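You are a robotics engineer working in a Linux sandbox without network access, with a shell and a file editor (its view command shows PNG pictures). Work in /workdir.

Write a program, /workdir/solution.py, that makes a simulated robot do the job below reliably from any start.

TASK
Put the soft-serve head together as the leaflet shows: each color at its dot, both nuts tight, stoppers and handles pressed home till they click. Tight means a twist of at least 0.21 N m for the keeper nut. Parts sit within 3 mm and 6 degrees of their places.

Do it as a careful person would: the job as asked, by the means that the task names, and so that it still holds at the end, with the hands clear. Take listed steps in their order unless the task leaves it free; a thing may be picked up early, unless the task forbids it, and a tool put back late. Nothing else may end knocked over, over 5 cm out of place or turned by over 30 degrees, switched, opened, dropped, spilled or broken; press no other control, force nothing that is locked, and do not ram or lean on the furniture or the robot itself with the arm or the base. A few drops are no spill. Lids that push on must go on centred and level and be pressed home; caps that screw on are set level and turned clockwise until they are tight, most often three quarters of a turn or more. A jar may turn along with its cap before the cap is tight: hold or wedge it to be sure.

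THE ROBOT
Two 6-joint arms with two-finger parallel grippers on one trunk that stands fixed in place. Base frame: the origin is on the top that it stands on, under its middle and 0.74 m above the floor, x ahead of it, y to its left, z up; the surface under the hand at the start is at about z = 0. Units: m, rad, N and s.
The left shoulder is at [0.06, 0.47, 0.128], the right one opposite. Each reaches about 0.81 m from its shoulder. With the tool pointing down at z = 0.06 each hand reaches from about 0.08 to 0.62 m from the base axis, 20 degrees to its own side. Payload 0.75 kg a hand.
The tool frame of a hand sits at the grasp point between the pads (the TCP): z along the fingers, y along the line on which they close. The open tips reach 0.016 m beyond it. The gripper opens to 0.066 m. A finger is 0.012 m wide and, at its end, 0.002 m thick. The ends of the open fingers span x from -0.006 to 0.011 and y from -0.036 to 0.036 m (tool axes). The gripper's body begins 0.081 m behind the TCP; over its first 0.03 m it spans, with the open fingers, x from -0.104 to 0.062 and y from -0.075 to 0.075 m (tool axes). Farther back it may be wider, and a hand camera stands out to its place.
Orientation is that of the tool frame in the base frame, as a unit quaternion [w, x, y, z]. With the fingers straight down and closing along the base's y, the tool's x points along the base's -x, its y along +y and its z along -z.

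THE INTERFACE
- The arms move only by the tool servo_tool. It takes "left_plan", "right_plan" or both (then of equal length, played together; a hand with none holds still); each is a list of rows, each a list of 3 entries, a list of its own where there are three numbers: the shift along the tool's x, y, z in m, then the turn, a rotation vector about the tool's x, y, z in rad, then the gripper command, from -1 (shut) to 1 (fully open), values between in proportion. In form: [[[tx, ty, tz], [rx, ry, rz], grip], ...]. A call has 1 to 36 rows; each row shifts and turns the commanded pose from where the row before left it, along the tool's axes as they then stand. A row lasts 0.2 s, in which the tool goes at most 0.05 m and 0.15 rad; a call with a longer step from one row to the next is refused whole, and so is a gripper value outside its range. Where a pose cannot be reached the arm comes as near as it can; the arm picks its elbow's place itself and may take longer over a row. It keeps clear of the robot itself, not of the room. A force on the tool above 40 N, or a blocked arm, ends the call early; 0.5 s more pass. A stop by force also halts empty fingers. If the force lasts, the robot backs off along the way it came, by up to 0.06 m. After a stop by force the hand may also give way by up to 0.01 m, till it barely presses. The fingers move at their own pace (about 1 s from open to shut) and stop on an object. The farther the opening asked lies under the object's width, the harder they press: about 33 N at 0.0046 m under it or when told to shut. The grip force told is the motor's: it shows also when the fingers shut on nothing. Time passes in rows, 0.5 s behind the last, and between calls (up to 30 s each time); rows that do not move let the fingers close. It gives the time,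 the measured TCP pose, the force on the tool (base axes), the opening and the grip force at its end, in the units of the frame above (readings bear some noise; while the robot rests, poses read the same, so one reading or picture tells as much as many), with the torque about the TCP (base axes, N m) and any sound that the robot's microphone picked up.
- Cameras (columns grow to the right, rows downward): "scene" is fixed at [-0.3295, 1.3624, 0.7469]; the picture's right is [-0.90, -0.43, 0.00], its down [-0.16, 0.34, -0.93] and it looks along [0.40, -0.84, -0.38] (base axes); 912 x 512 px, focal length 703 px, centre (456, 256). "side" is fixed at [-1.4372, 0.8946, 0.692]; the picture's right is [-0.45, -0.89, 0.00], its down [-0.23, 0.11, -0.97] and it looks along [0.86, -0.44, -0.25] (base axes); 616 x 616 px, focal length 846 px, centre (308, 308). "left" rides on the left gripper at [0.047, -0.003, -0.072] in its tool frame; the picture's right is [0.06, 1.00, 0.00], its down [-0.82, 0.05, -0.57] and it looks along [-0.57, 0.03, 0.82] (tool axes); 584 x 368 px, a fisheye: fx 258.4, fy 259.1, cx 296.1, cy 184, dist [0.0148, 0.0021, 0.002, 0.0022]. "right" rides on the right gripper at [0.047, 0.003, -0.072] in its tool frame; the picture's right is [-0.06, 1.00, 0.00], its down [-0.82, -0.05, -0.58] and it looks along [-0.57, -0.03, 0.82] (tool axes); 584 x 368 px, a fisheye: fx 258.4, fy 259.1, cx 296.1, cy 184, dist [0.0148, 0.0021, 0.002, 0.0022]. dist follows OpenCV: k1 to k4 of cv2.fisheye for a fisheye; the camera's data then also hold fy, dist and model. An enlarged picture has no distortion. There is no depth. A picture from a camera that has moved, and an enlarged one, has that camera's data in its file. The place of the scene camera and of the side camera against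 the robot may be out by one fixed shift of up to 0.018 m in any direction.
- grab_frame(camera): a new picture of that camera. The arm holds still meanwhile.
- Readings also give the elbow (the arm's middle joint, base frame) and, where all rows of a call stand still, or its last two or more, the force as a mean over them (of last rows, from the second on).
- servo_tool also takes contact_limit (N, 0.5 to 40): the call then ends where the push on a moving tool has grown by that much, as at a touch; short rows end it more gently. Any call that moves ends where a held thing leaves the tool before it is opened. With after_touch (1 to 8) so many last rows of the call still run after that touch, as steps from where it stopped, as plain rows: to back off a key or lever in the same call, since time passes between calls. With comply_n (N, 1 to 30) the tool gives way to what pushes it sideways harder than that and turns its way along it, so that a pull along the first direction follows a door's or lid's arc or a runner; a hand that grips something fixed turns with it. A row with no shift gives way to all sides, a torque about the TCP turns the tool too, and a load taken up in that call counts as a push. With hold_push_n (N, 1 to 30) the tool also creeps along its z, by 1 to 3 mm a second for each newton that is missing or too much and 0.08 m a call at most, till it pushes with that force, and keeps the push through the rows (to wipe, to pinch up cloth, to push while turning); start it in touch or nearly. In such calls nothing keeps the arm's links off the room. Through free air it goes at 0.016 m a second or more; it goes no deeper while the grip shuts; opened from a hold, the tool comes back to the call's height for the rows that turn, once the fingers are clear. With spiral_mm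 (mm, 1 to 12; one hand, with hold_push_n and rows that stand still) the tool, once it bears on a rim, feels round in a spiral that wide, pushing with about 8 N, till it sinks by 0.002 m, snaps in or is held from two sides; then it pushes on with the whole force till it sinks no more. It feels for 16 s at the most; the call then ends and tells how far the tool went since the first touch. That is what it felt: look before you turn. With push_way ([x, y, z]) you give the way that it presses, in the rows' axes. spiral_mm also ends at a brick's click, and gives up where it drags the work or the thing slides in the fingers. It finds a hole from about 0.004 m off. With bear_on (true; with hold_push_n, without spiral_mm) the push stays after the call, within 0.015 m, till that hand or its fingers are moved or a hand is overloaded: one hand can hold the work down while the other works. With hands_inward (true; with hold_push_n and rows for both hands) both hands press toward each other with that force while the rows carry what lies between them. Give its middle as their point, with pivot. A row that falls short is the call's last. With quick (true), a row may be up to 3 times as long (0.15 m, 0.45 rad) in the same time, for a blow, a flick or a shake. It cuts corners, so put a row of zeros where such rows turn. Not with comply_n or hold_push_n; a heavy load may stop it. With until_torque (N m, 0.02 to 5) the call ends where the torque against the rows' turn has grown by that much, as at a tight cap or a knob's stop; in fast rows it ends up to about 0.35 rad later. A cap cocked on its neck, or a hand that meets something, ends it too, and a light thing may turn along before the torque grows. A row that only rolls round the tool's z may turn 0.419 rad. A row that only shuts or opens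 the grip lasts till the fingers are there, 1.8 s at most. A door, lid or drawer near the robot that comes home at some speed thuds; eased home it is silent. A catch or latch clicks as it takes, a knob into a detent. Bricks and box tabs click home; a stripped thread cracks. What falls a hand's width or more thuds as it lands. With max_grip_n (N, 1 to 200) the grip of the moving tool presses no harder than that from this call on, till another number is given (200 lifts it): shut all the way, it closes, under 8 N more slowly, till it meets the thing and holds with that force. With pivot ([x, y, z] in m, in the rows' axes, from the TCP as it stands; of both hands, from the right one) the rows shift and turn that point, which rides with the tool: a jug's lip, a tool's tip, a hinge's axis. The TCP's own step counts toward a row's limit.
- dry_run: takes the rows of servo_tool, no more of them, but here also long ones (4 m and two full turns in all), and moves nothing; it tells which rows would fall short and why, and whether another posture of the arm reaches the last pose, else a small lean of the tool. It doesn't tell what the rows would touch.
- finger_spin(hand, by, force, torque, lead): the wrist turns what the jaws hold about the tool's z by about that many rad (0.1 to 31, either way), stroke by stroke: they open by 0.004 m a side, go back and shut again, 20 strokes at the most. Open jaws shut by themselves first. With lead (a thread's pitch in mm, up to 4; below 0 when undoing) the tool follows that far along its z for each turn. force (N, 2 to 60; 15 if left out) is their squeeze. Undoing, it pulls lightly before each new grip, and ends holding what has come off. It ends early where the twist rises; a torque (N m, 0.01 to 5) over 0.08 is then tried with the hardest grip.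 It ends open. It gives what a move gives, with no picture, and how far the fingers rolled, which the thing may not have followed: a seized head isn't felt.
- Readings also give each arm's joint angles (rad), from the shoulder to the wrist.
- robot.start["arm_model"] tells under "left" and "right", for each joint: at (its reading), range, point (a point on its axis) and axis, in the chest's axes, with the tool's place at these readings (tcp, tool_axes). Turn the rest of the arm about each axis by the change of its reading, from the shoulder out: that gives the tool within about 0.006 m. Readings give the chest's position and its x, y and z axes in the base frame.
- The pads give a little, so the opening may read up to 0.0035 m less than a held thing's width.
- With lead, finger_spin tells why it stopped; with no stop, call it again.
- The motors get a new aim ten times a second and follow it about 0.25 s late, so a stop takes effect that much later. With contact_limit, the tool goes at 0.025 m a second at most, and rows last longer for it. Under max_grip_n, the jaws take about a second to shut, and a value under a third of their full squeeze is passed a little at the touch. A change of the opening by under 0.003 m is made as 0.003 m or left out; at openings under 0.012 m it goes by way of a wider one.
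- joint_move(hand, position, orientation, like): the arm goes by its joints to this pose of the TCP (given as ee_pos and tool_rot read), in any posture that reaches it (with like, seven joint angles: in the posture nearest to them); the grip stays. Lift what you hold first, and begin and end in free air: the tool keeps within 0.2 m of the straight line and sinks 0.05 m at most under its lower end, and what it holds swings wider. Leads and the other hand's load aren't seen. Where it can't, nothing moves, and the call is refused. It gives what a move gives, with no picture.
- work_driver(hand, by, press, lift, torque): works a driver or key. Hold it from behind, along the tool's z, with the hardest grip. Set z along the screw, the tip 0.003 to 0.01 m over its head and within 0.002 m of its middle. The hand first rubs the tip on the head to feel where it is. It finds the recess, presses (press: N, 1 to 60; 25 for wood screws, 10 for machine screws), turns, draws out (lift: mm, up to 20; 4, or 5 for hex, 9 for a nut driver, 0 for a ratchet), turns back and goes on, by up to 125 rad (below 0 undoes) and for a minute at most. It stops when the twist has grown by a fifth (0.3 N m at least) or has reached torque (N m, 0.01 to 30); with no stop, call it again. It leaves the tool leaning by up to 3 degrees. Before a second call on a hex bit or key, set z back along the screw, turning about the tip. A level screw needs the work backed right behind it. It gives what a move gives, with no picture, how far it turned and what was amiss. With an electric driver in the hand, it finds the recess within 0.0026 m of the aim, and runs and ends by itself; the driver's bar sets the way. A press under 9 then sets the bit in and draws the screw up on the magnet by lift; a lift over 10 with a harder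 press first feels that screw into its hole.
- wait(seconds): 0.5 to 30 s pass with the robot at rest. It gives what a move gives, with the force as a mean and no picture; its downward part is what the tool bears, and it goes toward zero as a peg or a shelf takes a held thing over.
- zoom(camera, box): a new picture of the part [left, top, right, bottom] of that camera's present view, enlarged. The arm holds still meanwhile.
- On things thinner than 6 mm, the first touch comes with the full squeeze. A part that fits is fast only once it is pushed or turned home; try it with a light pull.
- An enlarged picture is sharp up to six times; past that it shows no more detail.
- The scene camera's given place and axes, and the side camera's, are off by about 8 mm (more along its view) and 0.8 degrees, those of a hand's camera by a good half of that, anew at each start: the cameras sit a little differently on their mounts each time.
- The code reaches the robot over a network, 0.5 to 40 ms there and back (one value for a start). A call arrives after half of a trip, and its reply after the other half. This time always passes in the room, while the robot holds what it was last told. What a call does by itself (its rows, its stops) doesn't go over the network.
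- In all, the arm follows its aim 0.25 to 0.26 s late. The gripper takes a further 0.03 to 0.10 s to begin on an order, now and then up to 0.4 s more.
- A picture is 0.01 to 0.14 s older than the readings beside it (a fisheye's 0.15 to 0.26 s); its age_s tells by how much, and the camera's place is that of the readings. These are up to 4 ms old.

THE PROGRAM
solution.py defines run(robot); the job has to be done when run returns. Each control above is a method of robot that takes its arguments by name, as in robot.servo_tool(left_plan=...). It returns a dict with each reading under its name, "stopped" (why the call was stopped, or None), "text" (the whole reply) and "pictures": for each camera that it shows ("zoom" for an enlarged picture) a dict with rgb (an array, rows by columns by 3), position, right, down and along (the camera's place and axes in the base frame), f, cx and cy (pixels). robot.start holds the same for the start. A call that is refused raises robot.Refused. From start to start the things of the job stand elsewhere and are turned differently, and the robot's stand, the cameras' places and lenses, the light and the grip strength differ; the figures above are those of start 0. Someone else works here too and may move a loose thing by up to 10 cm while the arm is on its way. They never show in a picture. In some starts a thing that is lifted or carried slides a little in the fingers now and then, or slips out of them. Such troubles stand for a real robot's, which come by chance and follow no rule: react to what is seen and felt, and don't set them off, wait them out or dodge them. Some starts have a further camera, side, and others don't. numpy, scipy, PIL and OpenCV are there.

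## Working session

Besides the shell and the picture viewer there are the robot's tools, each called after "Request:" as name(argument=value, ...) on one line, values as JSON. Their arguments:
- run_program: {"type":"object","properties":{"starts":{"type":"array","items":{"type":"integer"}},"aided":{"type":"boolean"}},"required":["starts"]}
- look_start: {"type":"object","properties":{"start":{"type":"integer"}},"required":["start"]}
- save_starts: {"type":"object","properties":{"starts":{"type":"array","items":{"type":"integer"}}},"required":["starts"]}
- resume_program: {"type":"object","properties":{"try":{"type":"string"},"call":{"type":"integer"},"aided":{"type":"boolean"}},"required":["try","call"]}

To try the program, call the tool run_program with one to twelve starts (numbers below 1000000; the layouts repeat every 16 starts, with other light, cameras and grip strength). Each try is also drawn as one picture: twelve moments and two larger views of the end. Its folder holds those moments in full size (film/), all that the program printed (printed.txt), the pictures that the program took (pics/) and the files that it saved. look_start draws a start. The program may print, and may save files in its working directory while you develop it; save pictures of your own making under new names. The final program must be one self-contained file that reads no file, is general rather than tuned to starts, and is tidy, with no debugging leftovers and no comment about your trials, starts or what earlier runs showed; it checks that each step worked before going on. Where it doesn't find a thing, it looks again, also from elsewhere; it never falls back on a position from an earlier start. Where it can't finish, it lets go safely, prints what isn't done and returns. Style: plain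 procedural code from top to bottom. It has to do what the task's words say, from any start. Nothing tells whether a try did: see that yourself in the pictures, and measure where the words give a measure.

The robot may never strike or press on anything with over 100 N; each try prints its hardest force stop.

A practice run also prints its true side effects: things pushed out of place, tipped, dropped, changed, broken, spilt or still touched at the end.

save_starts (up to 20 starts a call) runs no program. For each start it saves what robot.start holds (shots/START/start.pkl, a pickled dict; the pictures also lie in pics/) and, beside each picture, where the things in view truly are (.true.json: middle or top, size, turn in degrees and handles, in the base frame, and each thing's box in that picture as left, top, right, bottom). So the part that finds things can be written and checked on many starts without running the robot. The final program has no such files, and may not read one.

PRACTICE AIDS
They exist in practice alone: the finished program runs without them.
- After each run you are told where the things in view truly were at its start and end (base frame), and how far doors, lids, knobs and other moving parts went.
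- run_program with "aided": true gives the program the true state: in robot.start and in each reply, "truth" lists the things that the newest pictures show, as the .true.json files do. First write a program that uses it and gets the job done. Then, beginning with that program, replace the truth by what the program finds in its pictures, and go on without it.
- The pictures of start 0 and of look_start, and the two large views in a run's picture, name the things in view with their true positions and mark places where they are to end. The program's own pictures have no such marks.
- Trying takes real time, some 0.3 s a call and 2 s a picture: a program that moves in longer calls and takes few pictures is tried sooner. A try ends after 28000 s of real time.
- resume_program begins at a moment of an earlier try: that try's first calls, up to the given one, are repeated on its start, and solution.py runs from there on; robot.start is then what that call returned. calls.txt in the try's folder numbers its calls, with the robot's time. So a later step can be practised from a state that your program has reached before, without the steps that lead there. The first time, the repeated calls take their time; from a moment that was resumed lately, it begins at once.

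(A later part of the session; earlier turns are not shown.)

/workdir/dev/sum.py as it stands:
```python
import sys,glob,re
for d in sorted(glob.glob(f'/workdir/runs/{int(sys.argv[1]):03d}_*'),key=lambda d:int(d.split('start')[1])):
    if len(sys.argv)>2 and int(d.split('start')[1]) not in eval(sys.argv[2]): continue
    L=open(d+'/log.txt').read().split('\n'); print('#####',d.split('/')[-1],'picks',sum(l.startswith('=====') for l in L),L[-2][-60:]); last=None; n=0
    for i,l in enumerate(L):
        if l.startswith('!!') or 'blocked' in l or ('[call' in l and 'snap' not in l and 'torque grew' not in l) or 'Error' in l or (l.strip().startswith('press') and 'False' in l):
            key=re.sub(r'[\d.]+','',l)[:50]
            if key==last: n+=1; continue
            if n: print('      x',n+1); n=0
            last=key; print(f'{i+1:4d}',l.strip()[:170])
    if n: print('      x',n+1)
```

```bash
cd /workdir && cat src/45_finding.py src/50_looking.py src/60_planning.py
```

```text
# ---------------------------------------------------------------- finding things on the table

def open_pixels(view, solids):
    """Ones where a picture shows neither the fingers nor any of these solids."""
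    clouds = [place(true_pose(view.hand, view.q), finger) for finger in finger_points(view.width - 0.006)]
    mask = np.ones(view.rgb.shape[:2], np.float32)
    for cloud in clouds + [skin(solid) for solid in solids + arm_solids(view.hand, view.q)[:1]]:
        cloud = cloud[(cloud - view.camera[:3, 3]) @ view.camera[:3, 2] > 0.02]
        if len(cloud) > 2:
            cv2.fillConvexPoly(mask, cv2.convexHull(project(view, cloud).astype(np.int32)), 0)
    return cv2.erode(mask, np.ones((3, 3)))


def flatten(view, image, height):
    """A picture laid out on the table's cells at a height."""
    corner = np.array([TABLE_X[0, 0], TABLE_Y[0, 0], height]) - view.camera[:3, 3]
    lens = np.array([[view.f, 0, view.centre[0]], [0, view.f, view.centre[1]], [0, 0, 1]])
    to_pixels = lens @ view.camera[:3, :3].T @ np.stack([CELL * Y, CELL * X, corner], 1)
    return cv2.warpPerspective(image, to_pixels, TABLE_X.shape[::-1], flags=cv2.INTER_LINEAR | cv2.WARP_INVERSE_MAP)


def table_map(views, tint, height, solids):
    """A tint, or the edges, for each cell of the table at a height: the mean of the pictures, and how well it was seen."""
    total, weights = 0, 0.03
    for view in views:
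        coarse = np.dstack(np.meshgrid(*[np.linspace(0, len(view.rgb), 30)] * 2))
        steepness = cv2.resize(np.maximum(-rays(view, coarse)[..., 2], 0).astype(np.float32) ** 4, view.rgb.shape[1::-1])
        weight = flatten(view, steepness * open_pixels(view, solids), height)[..., None]
        if tint == 'edges':
            layers = edge_directions(np.log(flatten(view, view.smooth, height).mean(2) + 20))
        else:
            layers = flatten(view, tint_map(view, tint, 0.8), height)[..., None]
        total, weights = total + weight * layers, weights + weight
    return total / weights, weights


def match(layers, template, size, widest_yaw, allowed=True):
    """The score and level pose at which template(u, v, yaw) suits a table map best."""
    a, b = np.meshgrid(*[np.arange(-int(size / CELL), int(size / CELL) + 1) * CELL] * 2, indexing='ij')

    def best_at(yaw):
        kernels = np.atleast_3d(template(a * np.cos(yaw) + b * np.sin(yaw), b * np.cos(yaw) - a * np.sin(yaw), yaw))
        score = sum(cv2.filter2D(layers[..., k], -1, kernels[..., k].astype(np.float32), borderType=cv2.BORDER_CONSTANT)
                    for k in range(layers.shape[2])) * allowed
        at = np.unravel_index(score.argmax(), score.shape)
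        return score[at], yaw, upright(TABLE_X[at], TABLE_Y[at], 0, yaw)

    rough = best_first(map(best_at, np.arange(-widest_yaw, widest_yaw, 0.06)))[0][1]
    return best_first(map(best_at, rough + np.arange(-2, 3) * 0.015))[0][::2]


def contrast(inside, around):
    return inside / inside.sum() - (around & ~inside) / (around & ~inside).sum()


def find_fixtures(views):
    """Finds the leaflet, by its lower edge, and the two boards."""
    solids = head_solids() + robot_solids()
    white, weights = table_map(views, 'white', 0.0, solids)
    white = np.clip(white - np.median(white[weights > 0.3]), -0.1, 1) * (weights > 0.06)
    score, pose = match(white, lambda u, v, yaw: contrast((np.abs(u - 0.01) < 0.01) & (np.abs(v) < 0.21), (np.abs(u) < 0.02) & (np.abs(v) < 0.245)),
                        0.25, 0.5, TABLE_X > world.head[0, 3] + 0.08)
    if score > 0.08:
        world.fixtures['leaflet'] = leaflet_solids(pose)
    world.dbg = [(score, pose)]
    green = table_map(views, 'green', BOARD_TOP, solids)[0]
    for hand, (half, _) in BOARDS.items():
        score, pose = match(green, lambda u, v, yaw: contrast((np.abs(u) < 0.085) & (np.abs(v) < half), (np.abs(u) < 0.1) & (np.abs(v) < half + 0.015)),
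                            0.155, 0.8, SIDE[hand] * (TABLE_Y - world.head[1, 3]) > 0)
        if score > 0.4:
            world.fixtures[hand] = board_solids(hand, pose)
        world.dbg.append((score, pose))


def bar_template(u, v, yaw):
    """Edge directions along the bar's sides and round its holes."""
    sides = np.exp(-((np.abs(u) - 0.015) / CELL) ** 2) * (np.abs(v) < 0.11) - np.exp(-((np.abs(v) - 0.112) / CELL) ** 2) * (np.abs(u) < 0.012)
    holes = sum(np.exp(-((np.hypot(u, v - y) - r) / CELL) ** 2 + 2j * np.arctan2(v - y, u))
                for y, r in zip(BORES + STUDS, (0.0072,) * 3 + (0.0049,) * 2))
    doubled = (sides / np.abs(sides).sum() + 2 * holes / np.abs(holes).sum()) * np.exp(2j * yaw) / 3
    return np.dstack([doubled.real, doubled.imag])


def bar_candidates(views):
    """Poses of the bar on its rest, on a board and on the table, the likeliest first."""
    solids = head_solids() + robot_solids() + world.fixtures.get('leaflet', [])
    found = []
    for height in (BAR_REST, 0.0):
        score, pose = match(table_map(views, 'edges', height + 0.008, solids)[0], bar_template, 0.12, np.pi / 2)
        found.append((score, shifted(pose, height * Z)))
    world.dbg += [f[0] for f in found]
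    return [pose for _, pose in best_first(found)]


def candidates(views, part, count):
    """Places on the table, or on top of the head, that look like a round part, the likeliest first."""
    solids = robot_solids() + world.fixtures.get('leaflet', []) + loose_solids(part)
    size = {'valve': 0.008, 'handle': 0.01, 'spring': 0.007}.get(part.kind, 0.006)
    usual, *others = {'valve': (0.068, 0.014), 'handle': (0.018, 0.06)}.get(part.kind, (0.016,))
    on_table = np.where((TABLE_X < 0.6) & (np.abs(TABLE_Y) < 0.59), 1, 0.3)
    over_head = np.min([gap(solid, np.dstack([TABLE_X, TABLE_Y, 0 * TABLE_X + 0.05])) for solid in head_solids()[:2]], 0) < 0
    levels = [(usual, on_table)] + [(height, 0.6 * on_table) for height in others] + [(HEAD_TOP + 0.008, 0.6 * over_head)] * (part.last is not None)
    found = []
    for height, weight in levels:
        heat = table_map(views, part.colour, height, solids + head_solids()[4 * (height > HEAD_TOP):])[0][..., 0]
        if part.kind == 'nut':
            heat = cv2.morphologyEx(np.minimum(heat, 1), cv2.MORPH_OPEN, np.ones((7, 7)))
        heat = blur(heat, 0.8 * size / CELL)
        ring = [np.roll(heat, np.round(4 * size / CELL * np.array([np.cos(a), np.sin(a)])).astype(int), (0, 1)) for a in np.arange(12) * np.pi / 6]
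        heat = (heat - np.sort(ring, 0)[-5:].mean(0)) * weight
        for _ in range(count):
            at = np.unravel_index(heat.argmax(), heat.shape)
            found.append((heat[at], np.array([TABLE_X[at], TABLE_Y[at], height])))
            heat[np.hypot(TABLE_X - TABLE_X[at], TABLE_Y - TABLE_Y[at]) < 3.5 * size] = 0
    world.dbg += [round(float(f[0]), 2) for f in best_first(found)]
    return [near for score, near in best_first(found)[:count] if score > 0.03]


# ---------------------------------------------------------------- looking for parts

def nearer_hand(point):
    return 'left' if point[1] > 0 else 'right'


def go_and_look(hand, points, distance, liking, but=None):
    """Takes a hand's camera to where it sees points unhidden; liking(ways from them to the camera) rates the places."""
    target = points.mean(0)
    scale, aside, lean, roll = grid((1, 1.3, 1.7), np.arange(-np.pi, np.pi, np.pi / 8), (0.05, 0.25, 0.45, 0.65, 0.85), (0, -0.9, 0.9, -1.8, 1.8))
    poses = viewing_poses(target, scale * distance, heading_to(hand, target) + aside, lean, roll)
    q, eyes = joints_for(hand, poses), spot(poses, camera_mount(hand)[:3, 3])
    cost = 0.1 * np.abs(q - arms[hand].q).max(1) + 0.08 * np.abs(q[:, 3]) + 0.6 * scale - liking(unit(eyes - target))
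    usable = np.flatnonzero((joint_room(q) > 0.08) & (q[:, 4] > 0.5))
    usable = usable[np.argsort(cost[usable])]
    screens = [solid for solid in fixed_solids() + loose_solids(but) if gap(solid, target) < 0.25]
    usable = usable[clearance(hand, q[usable] + arms[hand].errors[:6], carried_shape(hand), obstacles(hand)) > 0.025][:150]
    hidden = 1 - in_sight(eyes[usable, None], points[None], screens).mean(1)
    for k in usable[np.argsort(cost[usable] + 3 * hidden)][:8]:
        if find_route(hand, q[k]) is not None:
            return travel(hand, q[k], rest=2)
    raise Setback('no place to look from')


def close_ups(hand, points, but=None):
    """Two enlarged pictures of some points, from well apart."""
    views, target = [], points.mean(0)

    def liking(ways):
        apart = [np.minimum(np.arccos(ways @ unit(view.camera[:3, 3] - target)), 0.85) for view in views]
        return 2 * sum(apart) - np.abs(np.arccos(ways[:, 2]) - 0.55)

    for _ in range(2):
        go_and_look(hand, points, 0.2 + np.ptp(points, axis=0).max() / 2, liking, but)
        views.append(snap_at(hand, points, 0.025))
    return views


def survey(hand, places):
    """Wide pictures of places on the table, from as nearly above as may be."""
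    views = []
    for x, y in places:
        go_and_look(hand, np.array([[x, y, 0.01]]), 0.38, lambda ways: -1.5 * np.arccos(ways[:, 2]))
        views.append(snap(hand))
    return views


def survey_table():
    places = ((0.2, 0.02), (0.14, 0.24), (0.28, 0.42), (0.46, 0.42), (0.36, 0.24), (0.48, 0.17), (0.44, 0.0))
    return [view for hand in sorted(SIDE, key=lambda hand: arms[hand].parked) for view in survey(hand, np.array(places) * [1, SIDE[hand]])]


def around(near, kind):
    """Points that mark out the room which a part may take up near a place."""
    reach, height = {'valve': (0.012, 0.06), 'handle': (0.025, 0.02)}.get(kind, (0.013, 0))
    return near + np.array([reach * X, -reach * X, reach * Y, -reach * Y, height * Z])


def settled(kind, pose):
    """A pose, lifted or lowered onto the table, a board or the head if it is within the measuring error of that."""
    z, r = (np.zeros(1), np.zeros(1)) if kind == 'bar' else profile_of(kind)
    lowest = pose[2, 3] + np.min(z * pose[2, 2] - r * np.hypot(*pose[:2, 2]))
    levels = np.array([0, BAR_REST] if kind == 'bar' else [0, BOARD_TOP, LEDGE_TOP, HEAD_TOP]) - lowest
    lift = levels[np.abs(levels).argmin()]
    return shifted(pose, lift * Z) if abs(lift) < 0.0035 else pose


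def examine(part, near):
    """Looks closely at a place (for the bar, a pose) and keeps the part's pose if it is there."""
    if part.kind == 'bar':
        views = close_ups(nearer_hand(near[:3, 3]), place(near, [[0, y, 0.01] for y in STUDS + BORES]), part)
        pose, score = fit_bar(views, near, [0.005] * 3 + [0.05] * 3, (4, 3, 2, 1.2, 0.8, 0.8))
    else:
        views = close_ups(nearer_hand(near), around(near, part.kind), part)
        score, pose = measure_round(views, part, near)
    centre = spot(pose, length(part.kind) / 2 * Z)
    twins = [other for other in world.parts if other is not part and other.pose is not None and other.kind == part.kind]
    taken = any(norm(middle(twin) - centre) < 0.013 for twin in twins) or any(gap(solid, centre) < -0.005 for solid in fixed_solids())
    log('examine', part.kind, part.colour, f'{score:.2f}', to_vector(pose), taken)
    if score < LEAST_LIKENESS[part.kind] or taken:
        return False
    part.pose, part.placed, part.fast = settled(part.kind, pose), False, False
    return True


def search(part, views):
    """Examines the places where wide pictures seem to show a part, till it is found."""
    part.pose, world.dbg = None, []
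    places = bar_candidates(views) if part.kind == 'bar' else candidates(views, part, 6)
    log('candidates', part.kind, world.dbg[:6])
    for near in places:
        key = (part.kind, part.colour, near[:3, 3] if part.kind == 'bar' else near)
        if not any(key[:2] == seen[:2] and norm(key[2] - seen[2]) < 0.012 for seen in world.empty):
            try:
                if examine(part, near):
                    return True
            except Setback as setback:
                log('   ', setback)
            world.empty.append(key)
    return False


def read_dots():
    """The colour of the dot under each bore."""
    dots = place(world.head, [[-0.029, y, 0.0887] for y in BORES])
    scores = np.zeros((3, 3))
    for hand in sorted(SIDE, key=lambda hand: arms[hand].parked):
        go_and_look(hand, dots, 0.24, lambda ways: 2 * np.minimum(-ways @ world.head[:3, 0], 0.6))
        view = snap_at(hand, dots, 0.02)
        scale = pixels_per_mm(view, dots[1])
        scores += [sample(blur(tint_map(view, colour, scale), scale), project(view, dots)[None], 0.0)[0] for colour in FLAVOURS]
        order = max(permutations(range(3)), key=lambda order: scores[order, range(3)].sum())
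        log('dots', scores.round(2).tolist())
        if np.sort(scores[order, range(3)])[1] > 0.5:
            return [FLAVOURS[k] for k in order]
    raise Setback('the dots cannot be read')


# ---------------------------------------------------------------- choosing grasps

def grasps_of(kind):
    """Ways to hold a part: the tool's pose in the part's frame, the width, the gap that the open fingers leave, and a cost.

    The angle between the fingers and the part's axis is positive where the camera is on the side of its foot.
    The bar may also be held aslant, which keeps the hand off a head close by.
    """
    found, height = [], GRASP_HEIGHT[kind]
    width = 0.03 if kind == 'bar' else 2 * np.interp(height, *profile_of(kind)) + 0.001 * (kind == 'nut')
    for angle, (tip, spare, cost), slant in product(np.radians(GRASP_ANGLES[kind]), GRASP_DEPTHS, (0, 0.26, -0.26) if kind == 'bar' else (0,)):
        pose = frame(about(Y, slant), height * Z) @ hand_pose(0 * Z, np.pi / 2 * (kind == 'bar'), angle)
        found.append((pose @ frame(at=(-0.003 * (kind != 'nut'), 0, tip - 0.016)), width + 0.004 * abs(slant), spare, cost + 4 * abs(slant)))
    if kind in ('spring', 'stopper', 'nut'):
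        for angle, (tip, spare, cost) in product((-np.pi / 2, np.pi / 2), GRASP_DEPTHS[2:]):
            found.append((frame(about(X, angle), length(kind) / 2 * Z) @ frame(at=(-0.003, 0, tip - 0.016)), length(kind), spare, 1.3 + cost))
    return [SimpleNamespace(pose=pose, width=width, spare=spare, cost=cost) for pose, width, spare, cost in found]


def fitting_cost(kind, pose):
    """How badly a tool pose, in a part's frame, suits fitting that part."""
    angle = np.degrees(np.arctan2(-pose[2, 0], -pose[2, 2]))
    return np.inf if abs(pose[2, 1]) > 0.5 else np.interp(angle, *zip(*FITTING_ANGLES[kind]), np.inf, np.inf)


def spins_for(kind, pose, grasp):
    """Turns about a part's own axis at which a grasp is worth trying."""
    if kind == 'bar':
        return np.array([0, np.pi])
    if abs(pose[2, 2]) > 0.6:
        return np.arange(0, 2 * np.pi, np.pi / 18)
    down, fingers = -pose[2, :3], grasp.pose[:3, 2]
    straight_down = np.arctan2(down[1], down[0]) - np.arctan2(fingers[1], fingers[0])
    return straight_down + (np.linspace(-0.64, 0.64, 9) * (1 if abs(grasp.pose[2, 1]) < 0.5 else 1.4))


def postures(hand, kind, poses, grasp, solids, rise, spare):
    """For each of a part's poses, the cost and tool pose of the best way to have it in a grasp, coming from above."""
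    spins = [spins_for(kind, pose, grasp) for pose in poses]
    owner = np.repeat(np.arange(len(poses)), [len(spin) for spin in spins])
    tools = np.array(poses)[owner] @ frame(about(Z, np.concatenate(spins))) @ grasp.pose
    lean = np.arccos(np.clip(-tools[:, 2, 2], -1, 1))
    q = joints_for(hand, tools)
    room = np.minimum(joint_room(q), joint_room(joints_for(hand, shifted(tools, rise * Z))))
    cost = np.full(len(tools), np.inf)
    good = np.flatnonzero((lean < 1.15) & (room > 0))
    if len(good):
        shape, boards = hand_balls(grasp.width + 2 * spare), [widened(solid, 0.005) for side in SIDE for solid in world.fixtures.get(side, [])]
        clear, off_boards = (clearance(hand, q[good] + arms[hand].errors[:6], *pair) for pair in ((shape, solids), (shape[:60], boards)))
        cost[good] = (0.5 * lean[good] ** 2 + 2 * np.maximum(0.3 - room[good], 0) + 0.15 * np.abs(q[good, 3]) + 0.03 * np.abs(q[good, 5])
                      + 0.7 * np.maximum(0.8 - q[good, 4], 0) + 2 * np.abs(tools[good, 2, 1]) ** 2
                      + np.where(clear > 0.001, 200 * np.maximum(0.005 - clear, 0), np.inf) + 500 * np.maximum(0.001 - off_boards, 0))
    best = [np.flatnonzero(owner == k)[cost[owner == k].argmin()] for k in range(len(poses))]
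    return cost[best], tools[best]


def resting_places(part):
    """Poses in which a part may be laid down for a new grasp, and their costs; the bar goes back to where it lay."""
    if part.kind == 'bar':
        return [part.origin], np.zeros(1)
    spots = np.stack(grid(np.arange(0.1, 0.52, 0.02), np.arange(-0.5, 0.51, 0.02), [0.01]), 1)
    free = np.min([gap(solid, spots) for solid in obstacles('left', part)], 0)
    free[np.hypot(spots[:, 0] - 0.06, np.abs(spots[:, 1]) - 0.47) < 0.2] = 0
    lying = [pose for pose in resting_poses(part.kind) if abs(pose[2, 2]) < 0.1][::2]
    standing = resting_poses(part.kind)[:2 if part.kind == 'nut' else 1]
    poses, costs = [], []
    while free.max() > 0.035 and len(poses) < 200:
        at, room = spots[free.argmax()], free.max()
        for pose in standing + lying * bool(room > length(part.kind) / 2 + 0.02):
            poses.append(shifted(pose, at * [1, 1, 0]))
            costs.append(20 * max(0.06 - room, 0) + 3 * (pose[2, 2] > 0.9 and part.kind in ('stopper', 'handle')))
        free[norm(spots - at, axis=1) < 0.08] = 0
    return poses, np.array(costs)


def either_way(part, pose):
    """A spring is the same either way up."""
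    return [pose] + [pose @ frame(about(X, np.pi), length('spring') * Z)] * (part.kind == 'spring')


def cheapest(options, cost, count):
    """For each hand, so many options that are possible at all."""
    possible = sorted((option for option in options if np.isfinite(cost(option))), key=cost)
    return [option for hand in SIDE for option in [option for option in possible if option.hand == hand][:count]]


def plan_move(part, goal):
    """The cheapest next move that brings a part to its goal: straight there, or to a resting place for a new grasp."""
    solids = {hand: obstacles(hand, part) for hand in SIDE}
    starts, options = either_way(part, part.pose), []
    for hand, grasp in product(SIDE, grasps_of(part.kind)):
        costs, tools = postures(hand, part.kind, starts, grasp, solids[hand], lift_for(part), grasp.spare)
        costs += [2 * sum(hand == tried and norm((pose - tool) * [1, 1, 1, 12]) < 0.35 for tried, pose in part.failed) for tool in tools]
        end = fitting_cost(part.kind, grasp.pose) if hand in goal.hands else np.inf
        if np.isfinite(end):
            end += postures(hand, part.kind, [goal.pose], grasp, solids[hand], goal.rise, 0.003)[0][0]
        pick = costs.min() + grasp.cost
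        options.append(SimpleNamespace(hand=hand, grasp=grasp, start=starts[costs.argmin()], tool=tools[costs.argmin()],
                                       pick=pick, end=end, cost=pick + end, rest=None))
    best = min(options, key=lambda option: option.cost)
    places, place_costs = resting_places(part) if best.cost > 2.0 and part.kind != 'bar' and not part.placed else ([], [])
    if len(places):
        def there(option):
            return postures(option.hand, part.kind, places, option.grasp, solids[option.hand], 0.03, option.grasp.spare)[0]

        onward = 9 + rng.random(len(places))
        for option in cheapest(options, lambda option: option.end + option.grasp.cost, 12):
            onward = np.minimum(onward, there(option) + option.grasp.cost + option.end)
        for option in cheapest(options, lambda option: option.pick, 30):
            costs = option.pick + (there(option) if option.pick + onward.min() + 0.3 < best.cost else np.inf) + place_costs + onward + 0.3
            if costs.min() < best.cost:
                best = SimpleNamespace(**{**vars(option), 'cost': costs.min(), 'rest': places[costs.argmin()]})
    if not np.isfinite(best.cost):
        raise Setback('no grasp can be found')
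    return best


def lift_for(part):
    """How far the hand has to be able to rise with a part; one that is stuck halfway has to come out of or off the head."""
    on_head = norm(part.pose[:2, 3] - world.head[:2, 3]) < 0.12 and part.pose[2, 3] > 0.04
    return 0.02 if part.placed else max(LIFT, on_head * (MOUTH[part.kind] + 0.006 - part.pose[2, 3]))


def goal_at(kind, x, y):
    """Where a part is to go, given in the head's frame, how far above that it has to arrive, and which hands may fit it."""
    pose = world.head @ frame(at=(x, y, SEAT[kind]))
    hands = [hand for hand in SIDE if kind != 'nut' or nut_reach(hand, pose) > 0]
    return SimpleNamespace(pose=pose, rise=MOUTH[kind] - SEAT[kind] + 0.009, hands=hands or [nearer_hand(pose[:3, 3])])


def nut_reach(hand, seat):
    """The room that an arm's joints have left while it stands straight over a nut."""
    return joint_room(joints_for(hand, hand_pose(seat[:3, 3] + TURNING_HEIGHT * Z, heading_to(hand, seat[:3, 3]), 0)))
```

```bash
cd /workdir && cat src/70_handling.py src/75_fitting.py
```

```text
# ---------------------------------------------------------------- taking, holding and laying down parts

def extent(kind, pose):
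    """Points at the ends of a part."""
    return place(pose, [[0, y, 0.008] for y in (-0.112, 0, 0.112)] if kind == 'bar' else [0 * Z, length(kind) * Z])


def refit(hand, part):
    """The likeness and pose, in a new picture, of a resting part that should still be where it was seen."""
    pose, near = part.pose, middle(part)
    views = [snap_at(hand, extent(part.kind, pose), 0.02)]
    DEV.view = views[0]
    if part.kind == 'bar':
        return fit_bar(views, pose, [0.0015] * 3 + [0.04] * 3, (3, 2, 1.2, 0.8, 0.6, 0.5))[::-1]
    likeness = likeness_for(views, part, near, screens(part, near))
    if part.kind == 'spring':
        return climb(likeness, 'spring', pose, 0.0015 * (X + Y), [0.01, 0.01, 0.08], rounds=6)
    shifts = np.stack(grid(*[np.linspace(-0.003, 0.003, 9)] * 2, [0]), 1)
    pose = shifted(pose, shifts[likeness(pose, shifts).argmax()])
    pose, share = fit_round(views, part.kind, pose, (0.0015, 0.04), (1.5, 1, 0.6, 0.4, 0.3), screens(part, near))
    return likeness(pose, np.zeros((1, 3)))[0] + 0.4 * share, pose


def long_axis(kind, pose):
    return pose[:3, 1 if kind == 'bar' else 2]


def carried_along(old, new, kind):
    """The least shift and turn about the vertical that take a part from one pose to another."""
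    rot, at = turn(np.cross(long_axis(kind, old), long_axis(kind, new)) * Z), GRASP_HEIGHT[kind] * Z
    return frame(rot, spot(new, at) - rot @ spot(old, at))


def squeezed(kind, held):
    """A part's pose in the tool's frame once the pads have squared and centred it."""
    axis = long_axis(kind, held)
    endwise = abs(axis[1]) > 0.7
    rot = turn(np.cross(axis, unit(axis * ([0, 1, 0] if endwise else [1, 0, 1])))) @ held[:3, :3]
    at = (length(kind) / 2 if endwise else GRASP_HEIGHT[kind]) * Z
    return frame(rot, spot(held, at) * [1, 0, 1] - rot @ at)


def squared(kind, pose, goal):
    """A part's pose, put on a goal with the least turn."""
    if kind == 'bar':
        return goal @ frame(about(Z, np.pi * (pose[:3, 0] @ goal[:3, 0] < 0)))
    across = np.cross(pose[:3, 2], goal[:3, 2])
    return frame(about(unit(across), np.arctan2(norm(across), pose[:3, 2] @ goal[:3, 2])) @ pose[:3, :3], goal[:3, 3])


def miss_of(hand, pose, point):
    """How far a point that rides with the tool is from where it would be at a pose."""
    return spot(tool(hand), point) - spot(pose, point)


def lower_onto(hand, pose, point, within):
    """Comes down on a pose; the last millimetres serve to take out the offset that the joints' friction leaves."""
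    follow(hand, above(hand, pose, 0.012), step=0.008)
    for count in range(10):
        miss = miss_of(hand, pose, point)
        if (norm(miss[:2]) < max(within, 0.00025 * count) and miss[2] < 0.001) or arms[hand].force[2] > TOUCH:
            break
        follow(hand, shifted(pose, min(miss[2], max(0.5 * miss[2] - 0.0005, 0)) * Z), step=0.0015)
    log('   lower', count, (miss_of(hand, pose, point) * 1000).round(1), (to_vector(tool(hand) @ inv(pose))[3:] * 1000).round(), arms[hand].force)


def sink(hand, pose, point, touch=TOUCH, step=0.004):
    """Goes on down toward a pose in short steps, till it is there or something holds the tool up; gives what is left."""
    before = np.inf
    trace = []
    for _ in range(40):
        miss = miss_of(hand, pose, point)
        left = miss[2]
        trace.append(f'{left * 1000:.1f}/{arms[hand].force[2]:.1f}')
        if left < 0.0003 or arms[hand].force[2] > touch + (0 if before - left < 0.001 else TOUCH):
            break
        before, down = left, min(step, left + 0.001)
        if norm(miss[:2]) > 0.0012:
            follow(hand, shifted(pose, (left - down) * Z), step=0.002)
        else:
            nudge(hand, -down * Z, 0.002)
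    log('   sink', *trace, (miss_of(hand, pose, point) * 1000).round(1))
    return left


def measure_hold(hand):
    """Measures how the part lies in the fingers, in which it may have slid."""
    arm, part = arms[hand], arms[hand].part
    pose = tool(hand) @ arm.held
    view = snap_at(hand, extent(part.kind, pose), 0.025)
    score, pose = measure_held(view, part, pose)
    held = inv(tool(hand)) @ pose
    log('   hold', view.n, f'{score:.2f}', 'foot', ((held[:3, 3] - arm.held[:3, 3]) * 1000).round(1), 'axis', ((held[:3, 2] - arm.held[:3, 2]) * 57).round(1), arm.width, DEV.err(part, pose))
    DEV.draw(view, part.kind, pose)
    arm.held = held


def lose(part, near):
    part.pose, part.placed, part.last = None, False, near


def take(part, move):
    """Grips a part from above, after a last look at where it is, and lifts it unless it only has to be made fast."""
    hand, arm, lift = move.hand, arms[move.hand], max(lift_for(part), LIFT)
    part.failed.append((hand, move.tool))
    arm.opening = min(move.grasp.width + 0.022, OPEN)
    travel(hand, joints_for(hand, above(hand, move.tool, LIFT)), rest=2)
    score, pose = refit(hand, part)
    log('   last look', DEV.view.n, f'{score:.2f}', ((to_vector(pose) - to_vector(part.pose)) * 1000).round(1), DEV.err(part, pose))
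    DEV.draw(DEV.view, part.kind, pose)
    if score < 0.8 * LEAST_LIKENESS[part.kind]:
        lose(part, middle(part))
        raise Setback('the part is no longer where it was')
    aim = carried_along(part.pose, pose, part.kind) @ move.tool
    arm.opening = move.grasp.width + 2 * move.grasp.spare
    lower_onto(hand, aim, 0 * Z, 0.001)
    for _ in range(3):
        if miss_of(hand, aim, 0 * Z)[2] < -0.0025:
            follow(hand, aim, step=0.002)
    if miss_of(hand, aim, 0 * Z)[2] < 0.004:
        set_fingers(hand, 0.0)
    log('   grip', arm.width, move.grasp.width)
    if not -0.0045 < arm.width - move.grasp.width < 0.002:
        lose(part, middle(part))
        raise Setback('the part was not gripped')
    part.failed.pop()
    arm.part, arm.held_width = part, arm.width
    arm.held = squeezed(part.kind, inv(tool(hand)) @ pose @ inv(part.pose) @ move.start)
    part.pose, part.origin = None, part.pose
    if not part.placed:
        part.fast = False
        rise(hand, lift + 0.015)
        measure_hold(hand)


def let_go(hand, height):
    """Opens the fingers round the part, which stays where it is, and lifts the hand clear."""
    arm, part = arms[hand], arms[hand].part
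    part.pose, arm.part = tool(hand) @ arm.held, None
    set_fingers(hand, arm.held_width + 0.011)
    rise(hand, height)


def carry_to(hand, poses, costs, height):
    """Carries the part to well over a height above the best of some poses; gives that pose, turned as the part arrives."""
    arm = arms[hand]
    grasp = SimpleNamespace(pose=inv(arm.held), width=arm.width)
    effort, tools = postures(hand, arm.part.kind, poses, grasp, obstacles(hand), height - 0.004, 0.0015)
    best = np.argmin(effort + costs)
    log('   carry', effort[best].round(2), joints_for(hand, tools[best]).round(2))
    if not np.isfinite(effort[best]):
        raise Setback('the part cannot be put there as it is held')
    travel(hand, joints_for(hand, above(hand, tools[best], height + 0.017)), rest=2)
    return tools[best] @ arm.held


def aim_at(hand, pose):
    """The tool pose that puts the held part at a pose, by a new look at how it is held."""
    arm = arms[hand]
    measure_hold(hand)
    return squared(arm.part.kind, tool(hand) @ arm.held, pose) @ inv(arm.held)


def lay_down(hand, poses, costs):
    """Lays the held part gently on the table, and measures how it has come to rest."""
    arm, part = arms[hand], arms[hand].part
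    pose = aim_at(hand, carry_to(hand, poses, costs, 0.03))
    centre = spot(arm.held, length(part.kind) / 2 * Z)
    lower_onto(hand, shifted(pose, 0.003 * Z), centre, 0.002)
    sink(hand, shifted(pose, -0.003 * Z), centre, 5.0, 0.0015)
    let_go(hand, 0.05)
    pose = part.pose
    lose(part, middle(part))
    examine(part, pose if part.kind == 'bar' else part.last)


def put_aside(hand):
    """Lays a part down however it is held; where the fingertips are in the way, it is let go just over the table."""
    poses, costs = resting_places(arms[hand].part)
    heights = np.array([0, 0.004, 0.008])
    lay_down(hand, [shifted(pose, height * Z) for height in heights for pose in poses], np.add.outer(600 * heights, costs).ravel())


# ---------------------------------------------------------------- fitting parts

def insert(hand, goal):
    """Lowers the held part into its place; where it catches on the rim, lifts it and tries a little to the side."""
    arm, kind = arms[hand], arms[hand].part.kind
    depth = MOUTH[kind] - SEAT[kind]
    seat = carry_to(hand, [goal.pose], 0, goal.rise)
    aside = unit(tool(hand)[:3, 1] * [1, 1, 0])
    for offset in OFFSETS @ [np.cross(aside, Z), aside]:
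        aim, foot = shifted(aim_at(hand, seat), offset), arm.held[:3, 3]
        if np.isinf(fitting_cost(kind, inv(arm.held))):
            raise Setback('the part has swung round in the fingers')
        lower_onto(hand, shifted(aim, (depth + 0.002) * Z), foot, 0.0006)
        left = sink(hand, aim, foot)
        if kind == 'valve' and 0.002 < left < depth - 0.008:
            left = sink(hand, aim, foot, 2 * TOUCH)
        if kind == 'nut' and left < 0.003:
            arm.held = arm.held @ frame(about(X, np.pi), 0.024 * Z)
            raise Setback('the nut is upside down, for it meets no thread')
        if left < PLAY[kind]:
            return
        DEV.look(hand, 'blocked')
        rise(hand, goal.rise + 0.012 - left)
    raise Setback('the part does not go in')


def press_home(hand):
    """Pushes straight down, a few newtons harder each time, till the click; then takes the load off the arm."""
    arm = arms[hand]
    start, unloaded = tool(hand), shifted(arm.command, 0.005 * Z)
    trace = []
    for _ in range(25):
        trace.append(f'{-miss_of(hand, start, 0 * Z)[2] * 1000:.1f}/{norm((tool(hand) - start)[:2, 3]) * 1000:.1f}/{arm.force[2]:.0f},{norm(arm.force[:2]):.0f}')
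        if arm.part.fast or norm(miss_of(hand, start, 0 * Z)) > 0.012:
            break
        levers = (forward(hand, arm.q + 1e-4 * np.eye(6)) - forward(hand, arm.q))[:, :3, 3] / 1e-4
        more = np.append(-0.4 * arm.force[:2], 3.5)
        play(hand, [forward(hand, inverse(hand, arm.command) - levers @ more / STIFFNESS)])
    log('   press', *trace, arm.part.fast)
    play(hand, straight(arm.command, unloaded, 0.01))


def leans(hand):
    return norm(tool(hand)[:2, 2]) > 0.035


def line_up(hand, goal):
    pose = tool(hand)
    follow(hand, frame(turn(np.cross(pose[:3, 2], -Z)) @ pose[:3, :3], goal.pose[:3, 3] + TURNING_HEIGHT * Z), step=0.002)


def grip_anew(hand, goal):
    """Lets go of the nut, turns the wrist back and takes the nut again, with the tool along the stud."""
    set_fingers(hand, 0.038)
    if leans(hand):
        line_up(hand, goal)
    roll(hand, -2.7 - arms[hand].q[5], 0.4)
    line_up(hand, goal)
    set_fingers(hand, 0.0)


def tighten(hand, goal):
    """Turns the nut clockwise, stroke by stroke, till the twist shows that it is tight."""
    arm = arms[hand]
    nudge(hand, 0.003 * Z, 0.004)
    turned = 0
    for stroke in range(10):
        if stroke or leans(hand):
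            grip_anew(hand, goal)
        free, before = arm.torque[2], arm.q[5]
        if not roll(hand, 2.7 - arm.q[5], 0.1, until_torque=0.1):
            twists = [0, 0]
            while arm.q[5] < 2.85 and len(twists) < 25:
                roll(hand, 0.04, 0.015)
                twists.append(arm.torque[2])
                if min(twists[-2:]) > TIGHT:
                    log('   tight', f'{turned + arm.q[5] - before:.1f}', np.round(twists, 2), (inverse(hand, arm.command) - arm.q)[5].round(3))
                    arm.part.fast = True
                    roll(hand, -0.07, 0.04)
                    return
            log('   creep', np.round(twists, 2))
        turned += arm.q[5] - before
        log('   stroke', f'{turned:.1f}', free, arm.torque[2], arm.width, (spot(inv(goal.pose), tool(hand)[:3, 3]) * 1000).round(1))


def seen_at(views, part, goal):
    """Whether pictures show a part at its goal, or stuck on its way there; if so, keeps its pose."""
    score, pose = measure_seated(views, part, goal.pose)
    log('   check', part.kind, [v.n for v in views], f'{score:.2f}', ((pose - goal.pose)[:3, 3] * 1000).round(1), DEV.err(part, pose))
    DEV.draw(views[-1], part.kind, pose)
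    if score < SEATED_LIKENESS[part.kind]:
        return False
    too_high = pose[2, 3] - SEAT[part.kind]
    part.fast &= too_high < 0.004
    part.pose, part.placed = pose, too_high < (PLAY[part.kind] if part.kind in FASTENED else 0.005)
    return True


def look_at_goal(part, goal):
    points = extent(part.kind, goal.pose)
    points[:, 2] = np.maximum(points[:, 2], HEAD_TOP + 0.003)
    return seen_at(close_ups(nearer_hand(goal.pose[:3, 3]), points, part), part, goal)


def is_done(part):
    return part.pose is not None and part.placed and (part.fast or part.kind not in FASTENED)


def fit(hand, goal):
    """Puts the held part in its place, makes it fast, lets go and looks whether it sits there."""
    part = arms[hand].part
    if not part.placed:
        insert(hand, goal)
    part.placed = True
    if part.kind == 'nut':
        tighten(hand, goal)
    elif part.kind in FASTENED:
        press_home(hand)
    let_go(hand, max(goal.rise + 0.01, 0.05))
    fast = part.fast
    if not (seen_at([snap_at(hand, extent(part.kind, part.pose), 0.025)], part, goal) and is_done(part)):
        part.fast = fast
        lose(part, middle(part))
```

```bash
cd /workdir && cat src/80_start.py; cut -c1-200 runs/023_start51/log.txt | grep -n "checkpoint 9" ; cut -c1-220 runs/023_start51/log.txt | sed -n '/checkpoint 9/,$p' | head -90
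```

```text
# ---------------------------------------------------------------- the job

def list_parts():
    """The parts, in the order in which they are easiest to find."""
    kinds = (('bar', ['metal']), ('valve', FLAVOURS), ('handle', FLAVOURS), ('stopper', ['red'] * 2), ('nut', ['black'] * 2), ('spring', ['coil'] * 3))
    return [SimpleNamespace(kind=kind, colour=colour, pose=None, last=None, failed=[], placed=False, fast=False, home=False)
            for kind, colours in kinds for colour in colours]


def list_steps(dots):
    """The leaflet's steps: kind, colour and place on the head. Of a kind, the place farthest from its board comes first."""
    return ([('stopper', 'red', port) for port in PORTS] + [('valve', colour, (0, y)) for colour, y in zip(dots[::-1], BORES[::-1])]
            + [('spring', 'coil', (0, y)) for y in BORES[::-1]] + [('bar', 'metal', (0, 0))] + [('nut', 'black', (0, y)) for y in STUDS]
            + [('handle', colour, (0, y)) for colour, y in zip(dots, BORES)])


def get_ready():
    """Calibrates both arms on the head, and finds everything on the table."""
    for hand in sorted(SIDE, key=lambda hand: -SIDE[hand] * arms[hand].read[1, 3]):
        go_by_joints(hand, parking_pose(hand))
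        arms[hand].parked = True
    world.unsearched = [box(np.eye(4), (0.0, -0.38, 0), (0.7, 0.38, 0.15)), box(np.eye(4), (0.22, -0.7, 0), (0.7, 0.7, 0.15)),
                        box(np.eye(4), (0.56, -0.3, 0), (0.7, 0.3, 0.27))]
    for hand in SIDE:
        if not arms[other_hand(hand)].parked:
            park(other_hand(hand))
        if not learn_arm(hand):
            raise Setback('the head cannot be seen')
    views = survey_table()
    find_fixtures(views)
    log('fixtures', [(round(float(sc), 2), to_vector(p)[[0, 1, 5]].round(3).tolist()) for sc, p in world.dbg])
    for part in world.parts:
        if search(part, views) and part.kind == 'bar' and part.pose[2, 3] > 0.7 * BAR_REST:
            world.fixtures['rest'] = rest_solids(part.pose)
    world.unsearched = []


def find_again(part, goal):
    """Looks for a part that has slipped, been moved or not been seen yet: round its last place, then everywhere."""
    world.empty = []
    if part.last is not None:
        x, y, _ = part.last
        if norm(part.last[:2] - goal.pose[:2, 3]) < 0.05 and look_at_goal(part, goal):
            return
        world.unsearched = [box(np.eye(4), (x - 0.11, y - 0.11, 0), (x + 0.11, y + 0.11, length(part.kind) + 0.01))]
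        if search(part, survey(nearer_hand(part.last), [(x - 0.04, y - 0.04), (x + 0.04, y - 0.04), (x, y + 0.05)])):
            return
    if not search(part, survey_table()):
        raise Setback('the part cannot be found')


def free_hands():
    """Gets the hands empty and into free air, whatever has gone wrong."""
    for hand, arm in arms.items():
        part = arm.part
        if part is not None:
            arm.part, near = None, spot(tool(hand) @ arm.held, length(part.kind) / 2 * Z)
            play(hand, [arm.command])
            if still_holds(hand) and not part.placed:
                arm.part = part
                rise(hand, np.clip(MOUTH[part.kind] + 0.02 - (tool(hand) @ arm.held)[2, 3], 0.02, 0.09))
                put_aside(hand)
                continue
            lose(part, near)
        if not arm.parked:
            set_fingers(hand, max(arm.opening, min(arm.width + 0.01, OPEN)))
            rise(hand, 0.05)


def carry_out(kind, colour, x, y):
    """Does one step, taking the part anew as often as that is needed."""
    goal = goal_at(kind, x, y)
    part = min((part for part in world.parts if (part.kind, part.colour, part.home) == (kind, colour, False)),
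               key=lambda part: 9 if part.pose is None else norm(middle(part) - goal.pose[:3, 3]))
    DEV.before(part, goal)
    troubled = False
    for _ in range(14):
        try:
            if troubled:
                free_hands()
            if part.pose is None:
                find_again(part, goal)
            world.unsearched, troubled = [], False
            if is_done(part):
                part.home = True
                DEV.after(part, goal)
                return
            move = plan_move(part, goal)
            DEV.plan(part, move)
            take(part, move)
            if move.rest is None:
                fit(move.hand, goal)
            else:
                lay_down(move.hand, [move.rest], 0)
        except (Setback, world.robot.Refused) as setback:
            log('!!', kind, colour, str(setback)[:200], 'call', DEV.all)
            troubled = True
    raise Setback(f'the {kind} could not be fitted')


def withdraw():
    """Lets go safely, at the worst by setting a part down right under the hand, and takes the hands away."""
    for attempt in range(4):
        try:
            for hand, arm in arms.items():
                if arm.part is not None and attempt > 1:
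                    sink(hand, shifted(tool(hand), -0.4 * Z), 0 * Z, step=0.008)
                    let_go(hand, 0.05)
            if attempt or any(arm.part is not None for arm in arms.values()):
                free_hands()
            for hand in SIDE:
                if not arms[hand].parked:
                    park(hand)
            return
        except (Setback, world.robot.Refused):
            continue


def run(robot):
    begin(robot)
    world.parts = list_parts()
    try:
        get_ready()
        for kind, colour, (x, y) in list_steps(read_dots()):
            DEV.checkpoint()
            carry_out(kind, colour, x, y)
    except (Setback, robot.Refused) as setback:
        print('Stopped:', setback)
    withdraw()
    left = [f'{part.colour} {part.kind}' for part in world.parts if not part.home]
    print('Not done: ' + ', '.join(left) if left else 'The head is assembled.')
145:-- checkpoint 9 after robot call 480
-- checkpoint 9 after robot call 480
===== nut black right ang -30 lean 30 cost 1.1 pick 0.4 end inf at [ 123. -211.   10.] rest [0.1  0.16 0.  ] call 378 t=740 cpu=136 real=968
   last look 102 2.15 [  0.6  -1.    2.8 -11.   -6.7   3.4] T[-5.  -0.3  2.8] tilt 1/0
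   lower 6 [ 0.3 -1.5 -3.1] [-4.  1. -2.] [-0.5 -0.6 -0.2]
   grip 0.0264 0.0272
   hold 103 1.50 foot [-0.7 -0.3  0.8] axis [-0.   0.4 -0. ] 0.0264 T[-5.6  0.4  1.1] tilt 1/0
   carry 0.26 [1.41 0.84 1.04 0.37 0.86 2.23]
   hold 104 1.33 foot [-0.1 -0.  -0. ] axis [0.1 0.  0.1] 0.0264 T[-9.4  1.   0.4] tilt 1/1
   lower 5 [-1.1  0.5 -0.9] [0. 4. 0.] [-0.2  0.8  0.6]
   sink 5.1/0.6 3.7/0.2 3.9/1.2 3.3/6.9 [-0.6  2.4  3.3]
examine nut black 1.58 [ 0.1012  0.1643 -0.0003  0.0055 -0.006   2.3773] False
===== nut black left ang 0 lean 0 cost 0.2 pick 0.2 end 0.0 at [101. 164.  10.] rest None call 404 t=792 cpu=143 real=1011
   last look 107 0.00 [ 3.   1.5 -0.   0.   0.   0. ] T[-40.8 -45.3   0.1] tilt 0/0
!! nut black the part is no longer where it was call 513
candidates nut [0.53, 0.53, 0.52, 0.12, 0.11, 0.09]
examine nut black 0.90 [ 0.3882  0.2772  0.0173 -0.022   0.7444  1.1184] False
!! nut black no grasp can be found call 525
!! nut black no grasp can be found call 527
!! nut black no grasp can be found call 529
!! nut black no grasp can be found call 531
!! nut black no grasp can be found call 533
!! nut black no grasp can be found call 535
!! nut black no grasp can be found call 537
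!! nut black no grasp can be found call 539
!! nut black no grasp can be found call 541
!! nut black no grasp can be found call 543
!! nut black no grasp can be found call 545
!! nut black no grasp can be found call 547
END ['handle', 'handle', 'handle', 'nut', 'nut'] t=875 cpu=177 real=1094
```

View /workdir/runs/023_start50/film.png

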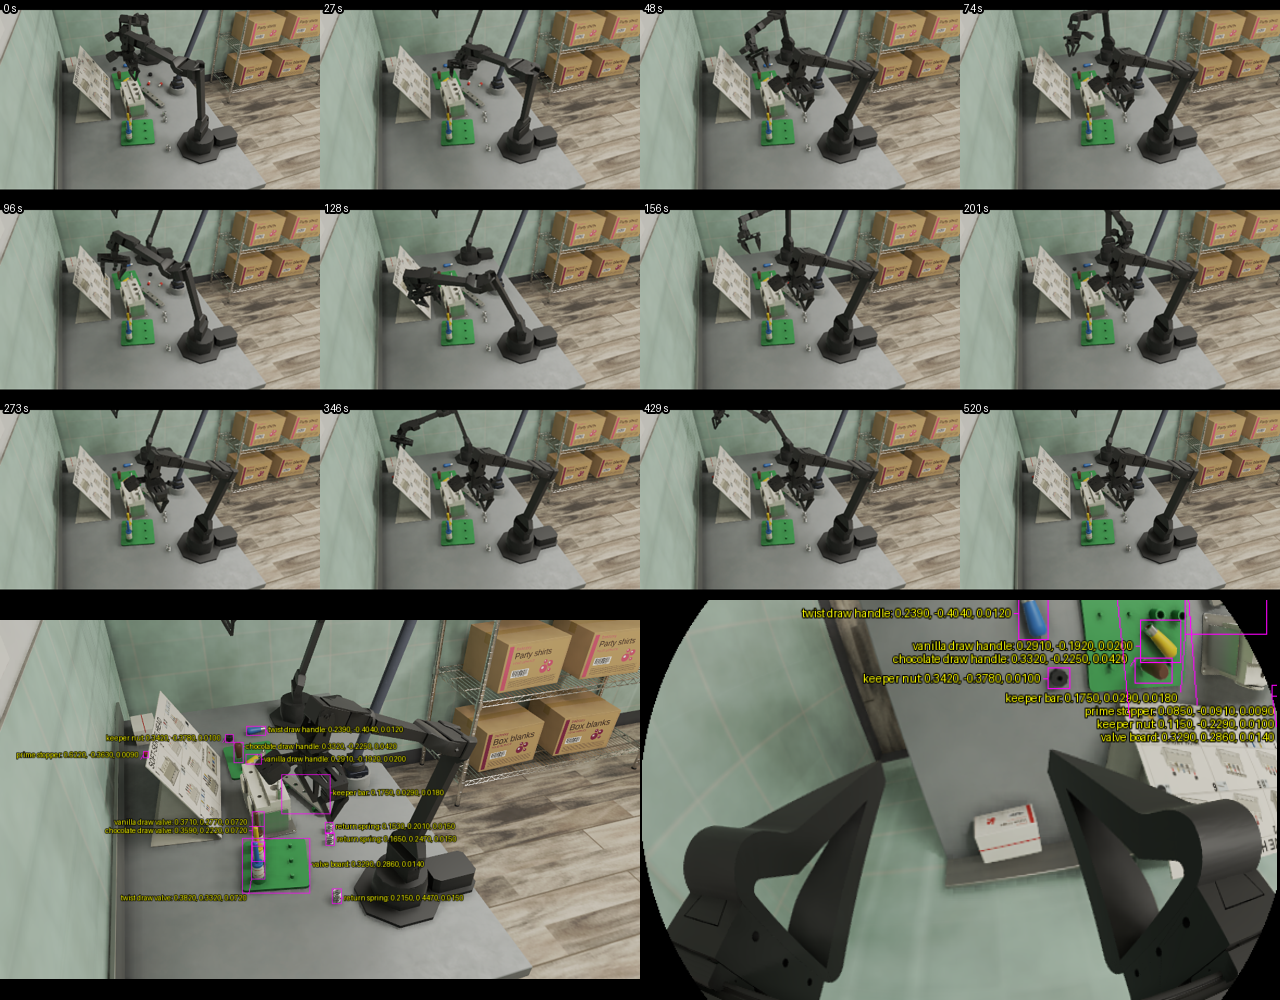

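```bash
cd /workdir && python3 dev/sum.py 23 | cut -c1-170 | head -70; ls shots | head -30; ls runs/023_start50/v | wc -l; df -h /workdir | tail -1
```

```text
##### 023_start48 picks 23 END [] t=1635 cpu=260 real=1806
  34 !! stopper red the part is no longer where it was call 127
 101 [call 322 t=569.8] heard: thud | stopped in row 6 (left hand): the held thing left the tool; the commanded pose is now the measured one
 102 !! valve brown stopped in row 6 (left hand): the held thing left the tool; the commanded pose is now the measured one call 322
 111 [call 346 t=612.3] stopped in row 16 (left hand): the held thing left the tool; the commanded pose is now the measured one
 112 !! valve brown stopped in row 16 (left hand): the held thing left the tool; the commanded pose is now the measured one call 346
 246 [call 821 t=1387.1] right hand out of reach, approached as far as the arm can: row 4 (row 4: the arm would meet the robot's body; short by 0.003 m and 0.0 rad)
 249 !! handle blue the part was not gripped call 831
##### 023_start49 picks 25 END [] t=1619 cpu=246 real=1809
  51 blocked 67 T[ 2.6 -1.7 -0.5] tilt 1/1
      x 3
  76 blocked 77 T[ 2.6 -1.3  0.1] tilt 1/2
      x 2
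 122 !! spring coil no free way for the arm call 406
 124 [call 409 t=634.0] left hand out of reach, approached as far as the arm can: row 16 (row 16: joint 2 at its end (1 is at the shoulder); short by 0.01 m and 0.052 rad
 125 !! spring coil the arm fell short call 409
 127 !! spring coil no free way for the arm call 412
      x 4
##### 023_start50 picks 2  'nut', 'spring', 'spring', 'spring'] t=520 cpu=224 real=848
  49 [call 167 t=327.1] heard: thud | stopped in row 10 (right hand): the held thing left the tool; the commanded pose is now the measured one
  50 !! stopper red stopped in row 10 (right hand): the held thing left the tool; the commanded pose is now the measured one call 167
  55 !! stopper red no grasp can be found call 189
      x 12
##### 023_start51 picks 12 ', 'handle', 'handle', 'nut', 'nut'] t=875 cpu=177 real=1094
 158 !! nut black the part is no longer where it was call 513
 161 !! nut black no grasp can be found call 525
      x 12
##### 023_start52 picks 18 END [] t=1344 cpu=158 real=1534
##### 023_start53 picks 18 END [] t=1377 cpu=158 real=1548
 205 [call 705 t=1167.5] stopped in row 6 (right hand): the held thing left the tool; the commanded pose is now the measured one
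 206 !! handle brown stopped in row 6 (right hand): the held thing left the tool; the commanded pose is now the measured one call 705
##### 023_start55 picks 15 END [] t=1263 cpu=135 real=1425
##### 023_start56 picks 16 END [] t=1392 cpu=150 real=1500
##### 023_start57 picks 20 END [] t=1469 cpu=178 real=1572
  61 [call 199 t=368.9] stopped in row 4 (left hand): the held thing left the tool; the commanded pose is now the measured one
  62 !! stopper red stopped in row 4 (left hand): the held thing left the tool; the commanded pose is now the measured one call 199
  84 blocked 83 T[-0.5  2.4  0. ] tilt 1/1
 249 [call 814 t=1366.4] heard: thud | stopped in row 6 (right hand): the held thing left the tool; the commanded pose is now the measured one
 250 !! handle blue stopped in row 6 (right hand): the held thing left the tool; the commanded pose is now the measured one call 814
##### 023_start60 picks 20 END [] t=1523 cpu=168 real=1640
  77 blocked 75 T[-3.   1.8 -0.2] tilt 1/3
 144 !! bar metal the part cannot be put there as it is held call 464
      x 3
##### 023_start61 picks 15 END [] t=1227 cpu=112 real=1337
  54 blocked 66 T[-0.5 -0.5 -1.2] tilt 0/1
 162 !! nut black the part is no longer where it was call 551
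##### 023_start63 picks 21 END [] t=1526 cpu=196 real=1654
  37 !! stopper red the part was not gripped call 136
  59 blocked 75 T[1.6 1.  0.1] tilt 1/1
      x 2
  67 blocked 79 T[1.8 0.8 0.2] tilt 1/1
 116 [call 375 t=588.7] heard: thud | stopped in row 7 (left hand): the held thing left the tool; the commanded pose is now the measured one
 117 !! valve brown stopped in row 7 (left hand): the held thing left the tool; the commanded pose is now the measured one call 375
 154 !! spring coil the part is no longer where it was call 501
0
1
10
11
12
13
14
15
2
3
4
5
6
7
8
9
77
/dev/vda        252G  3.4G   78G   5% /
```

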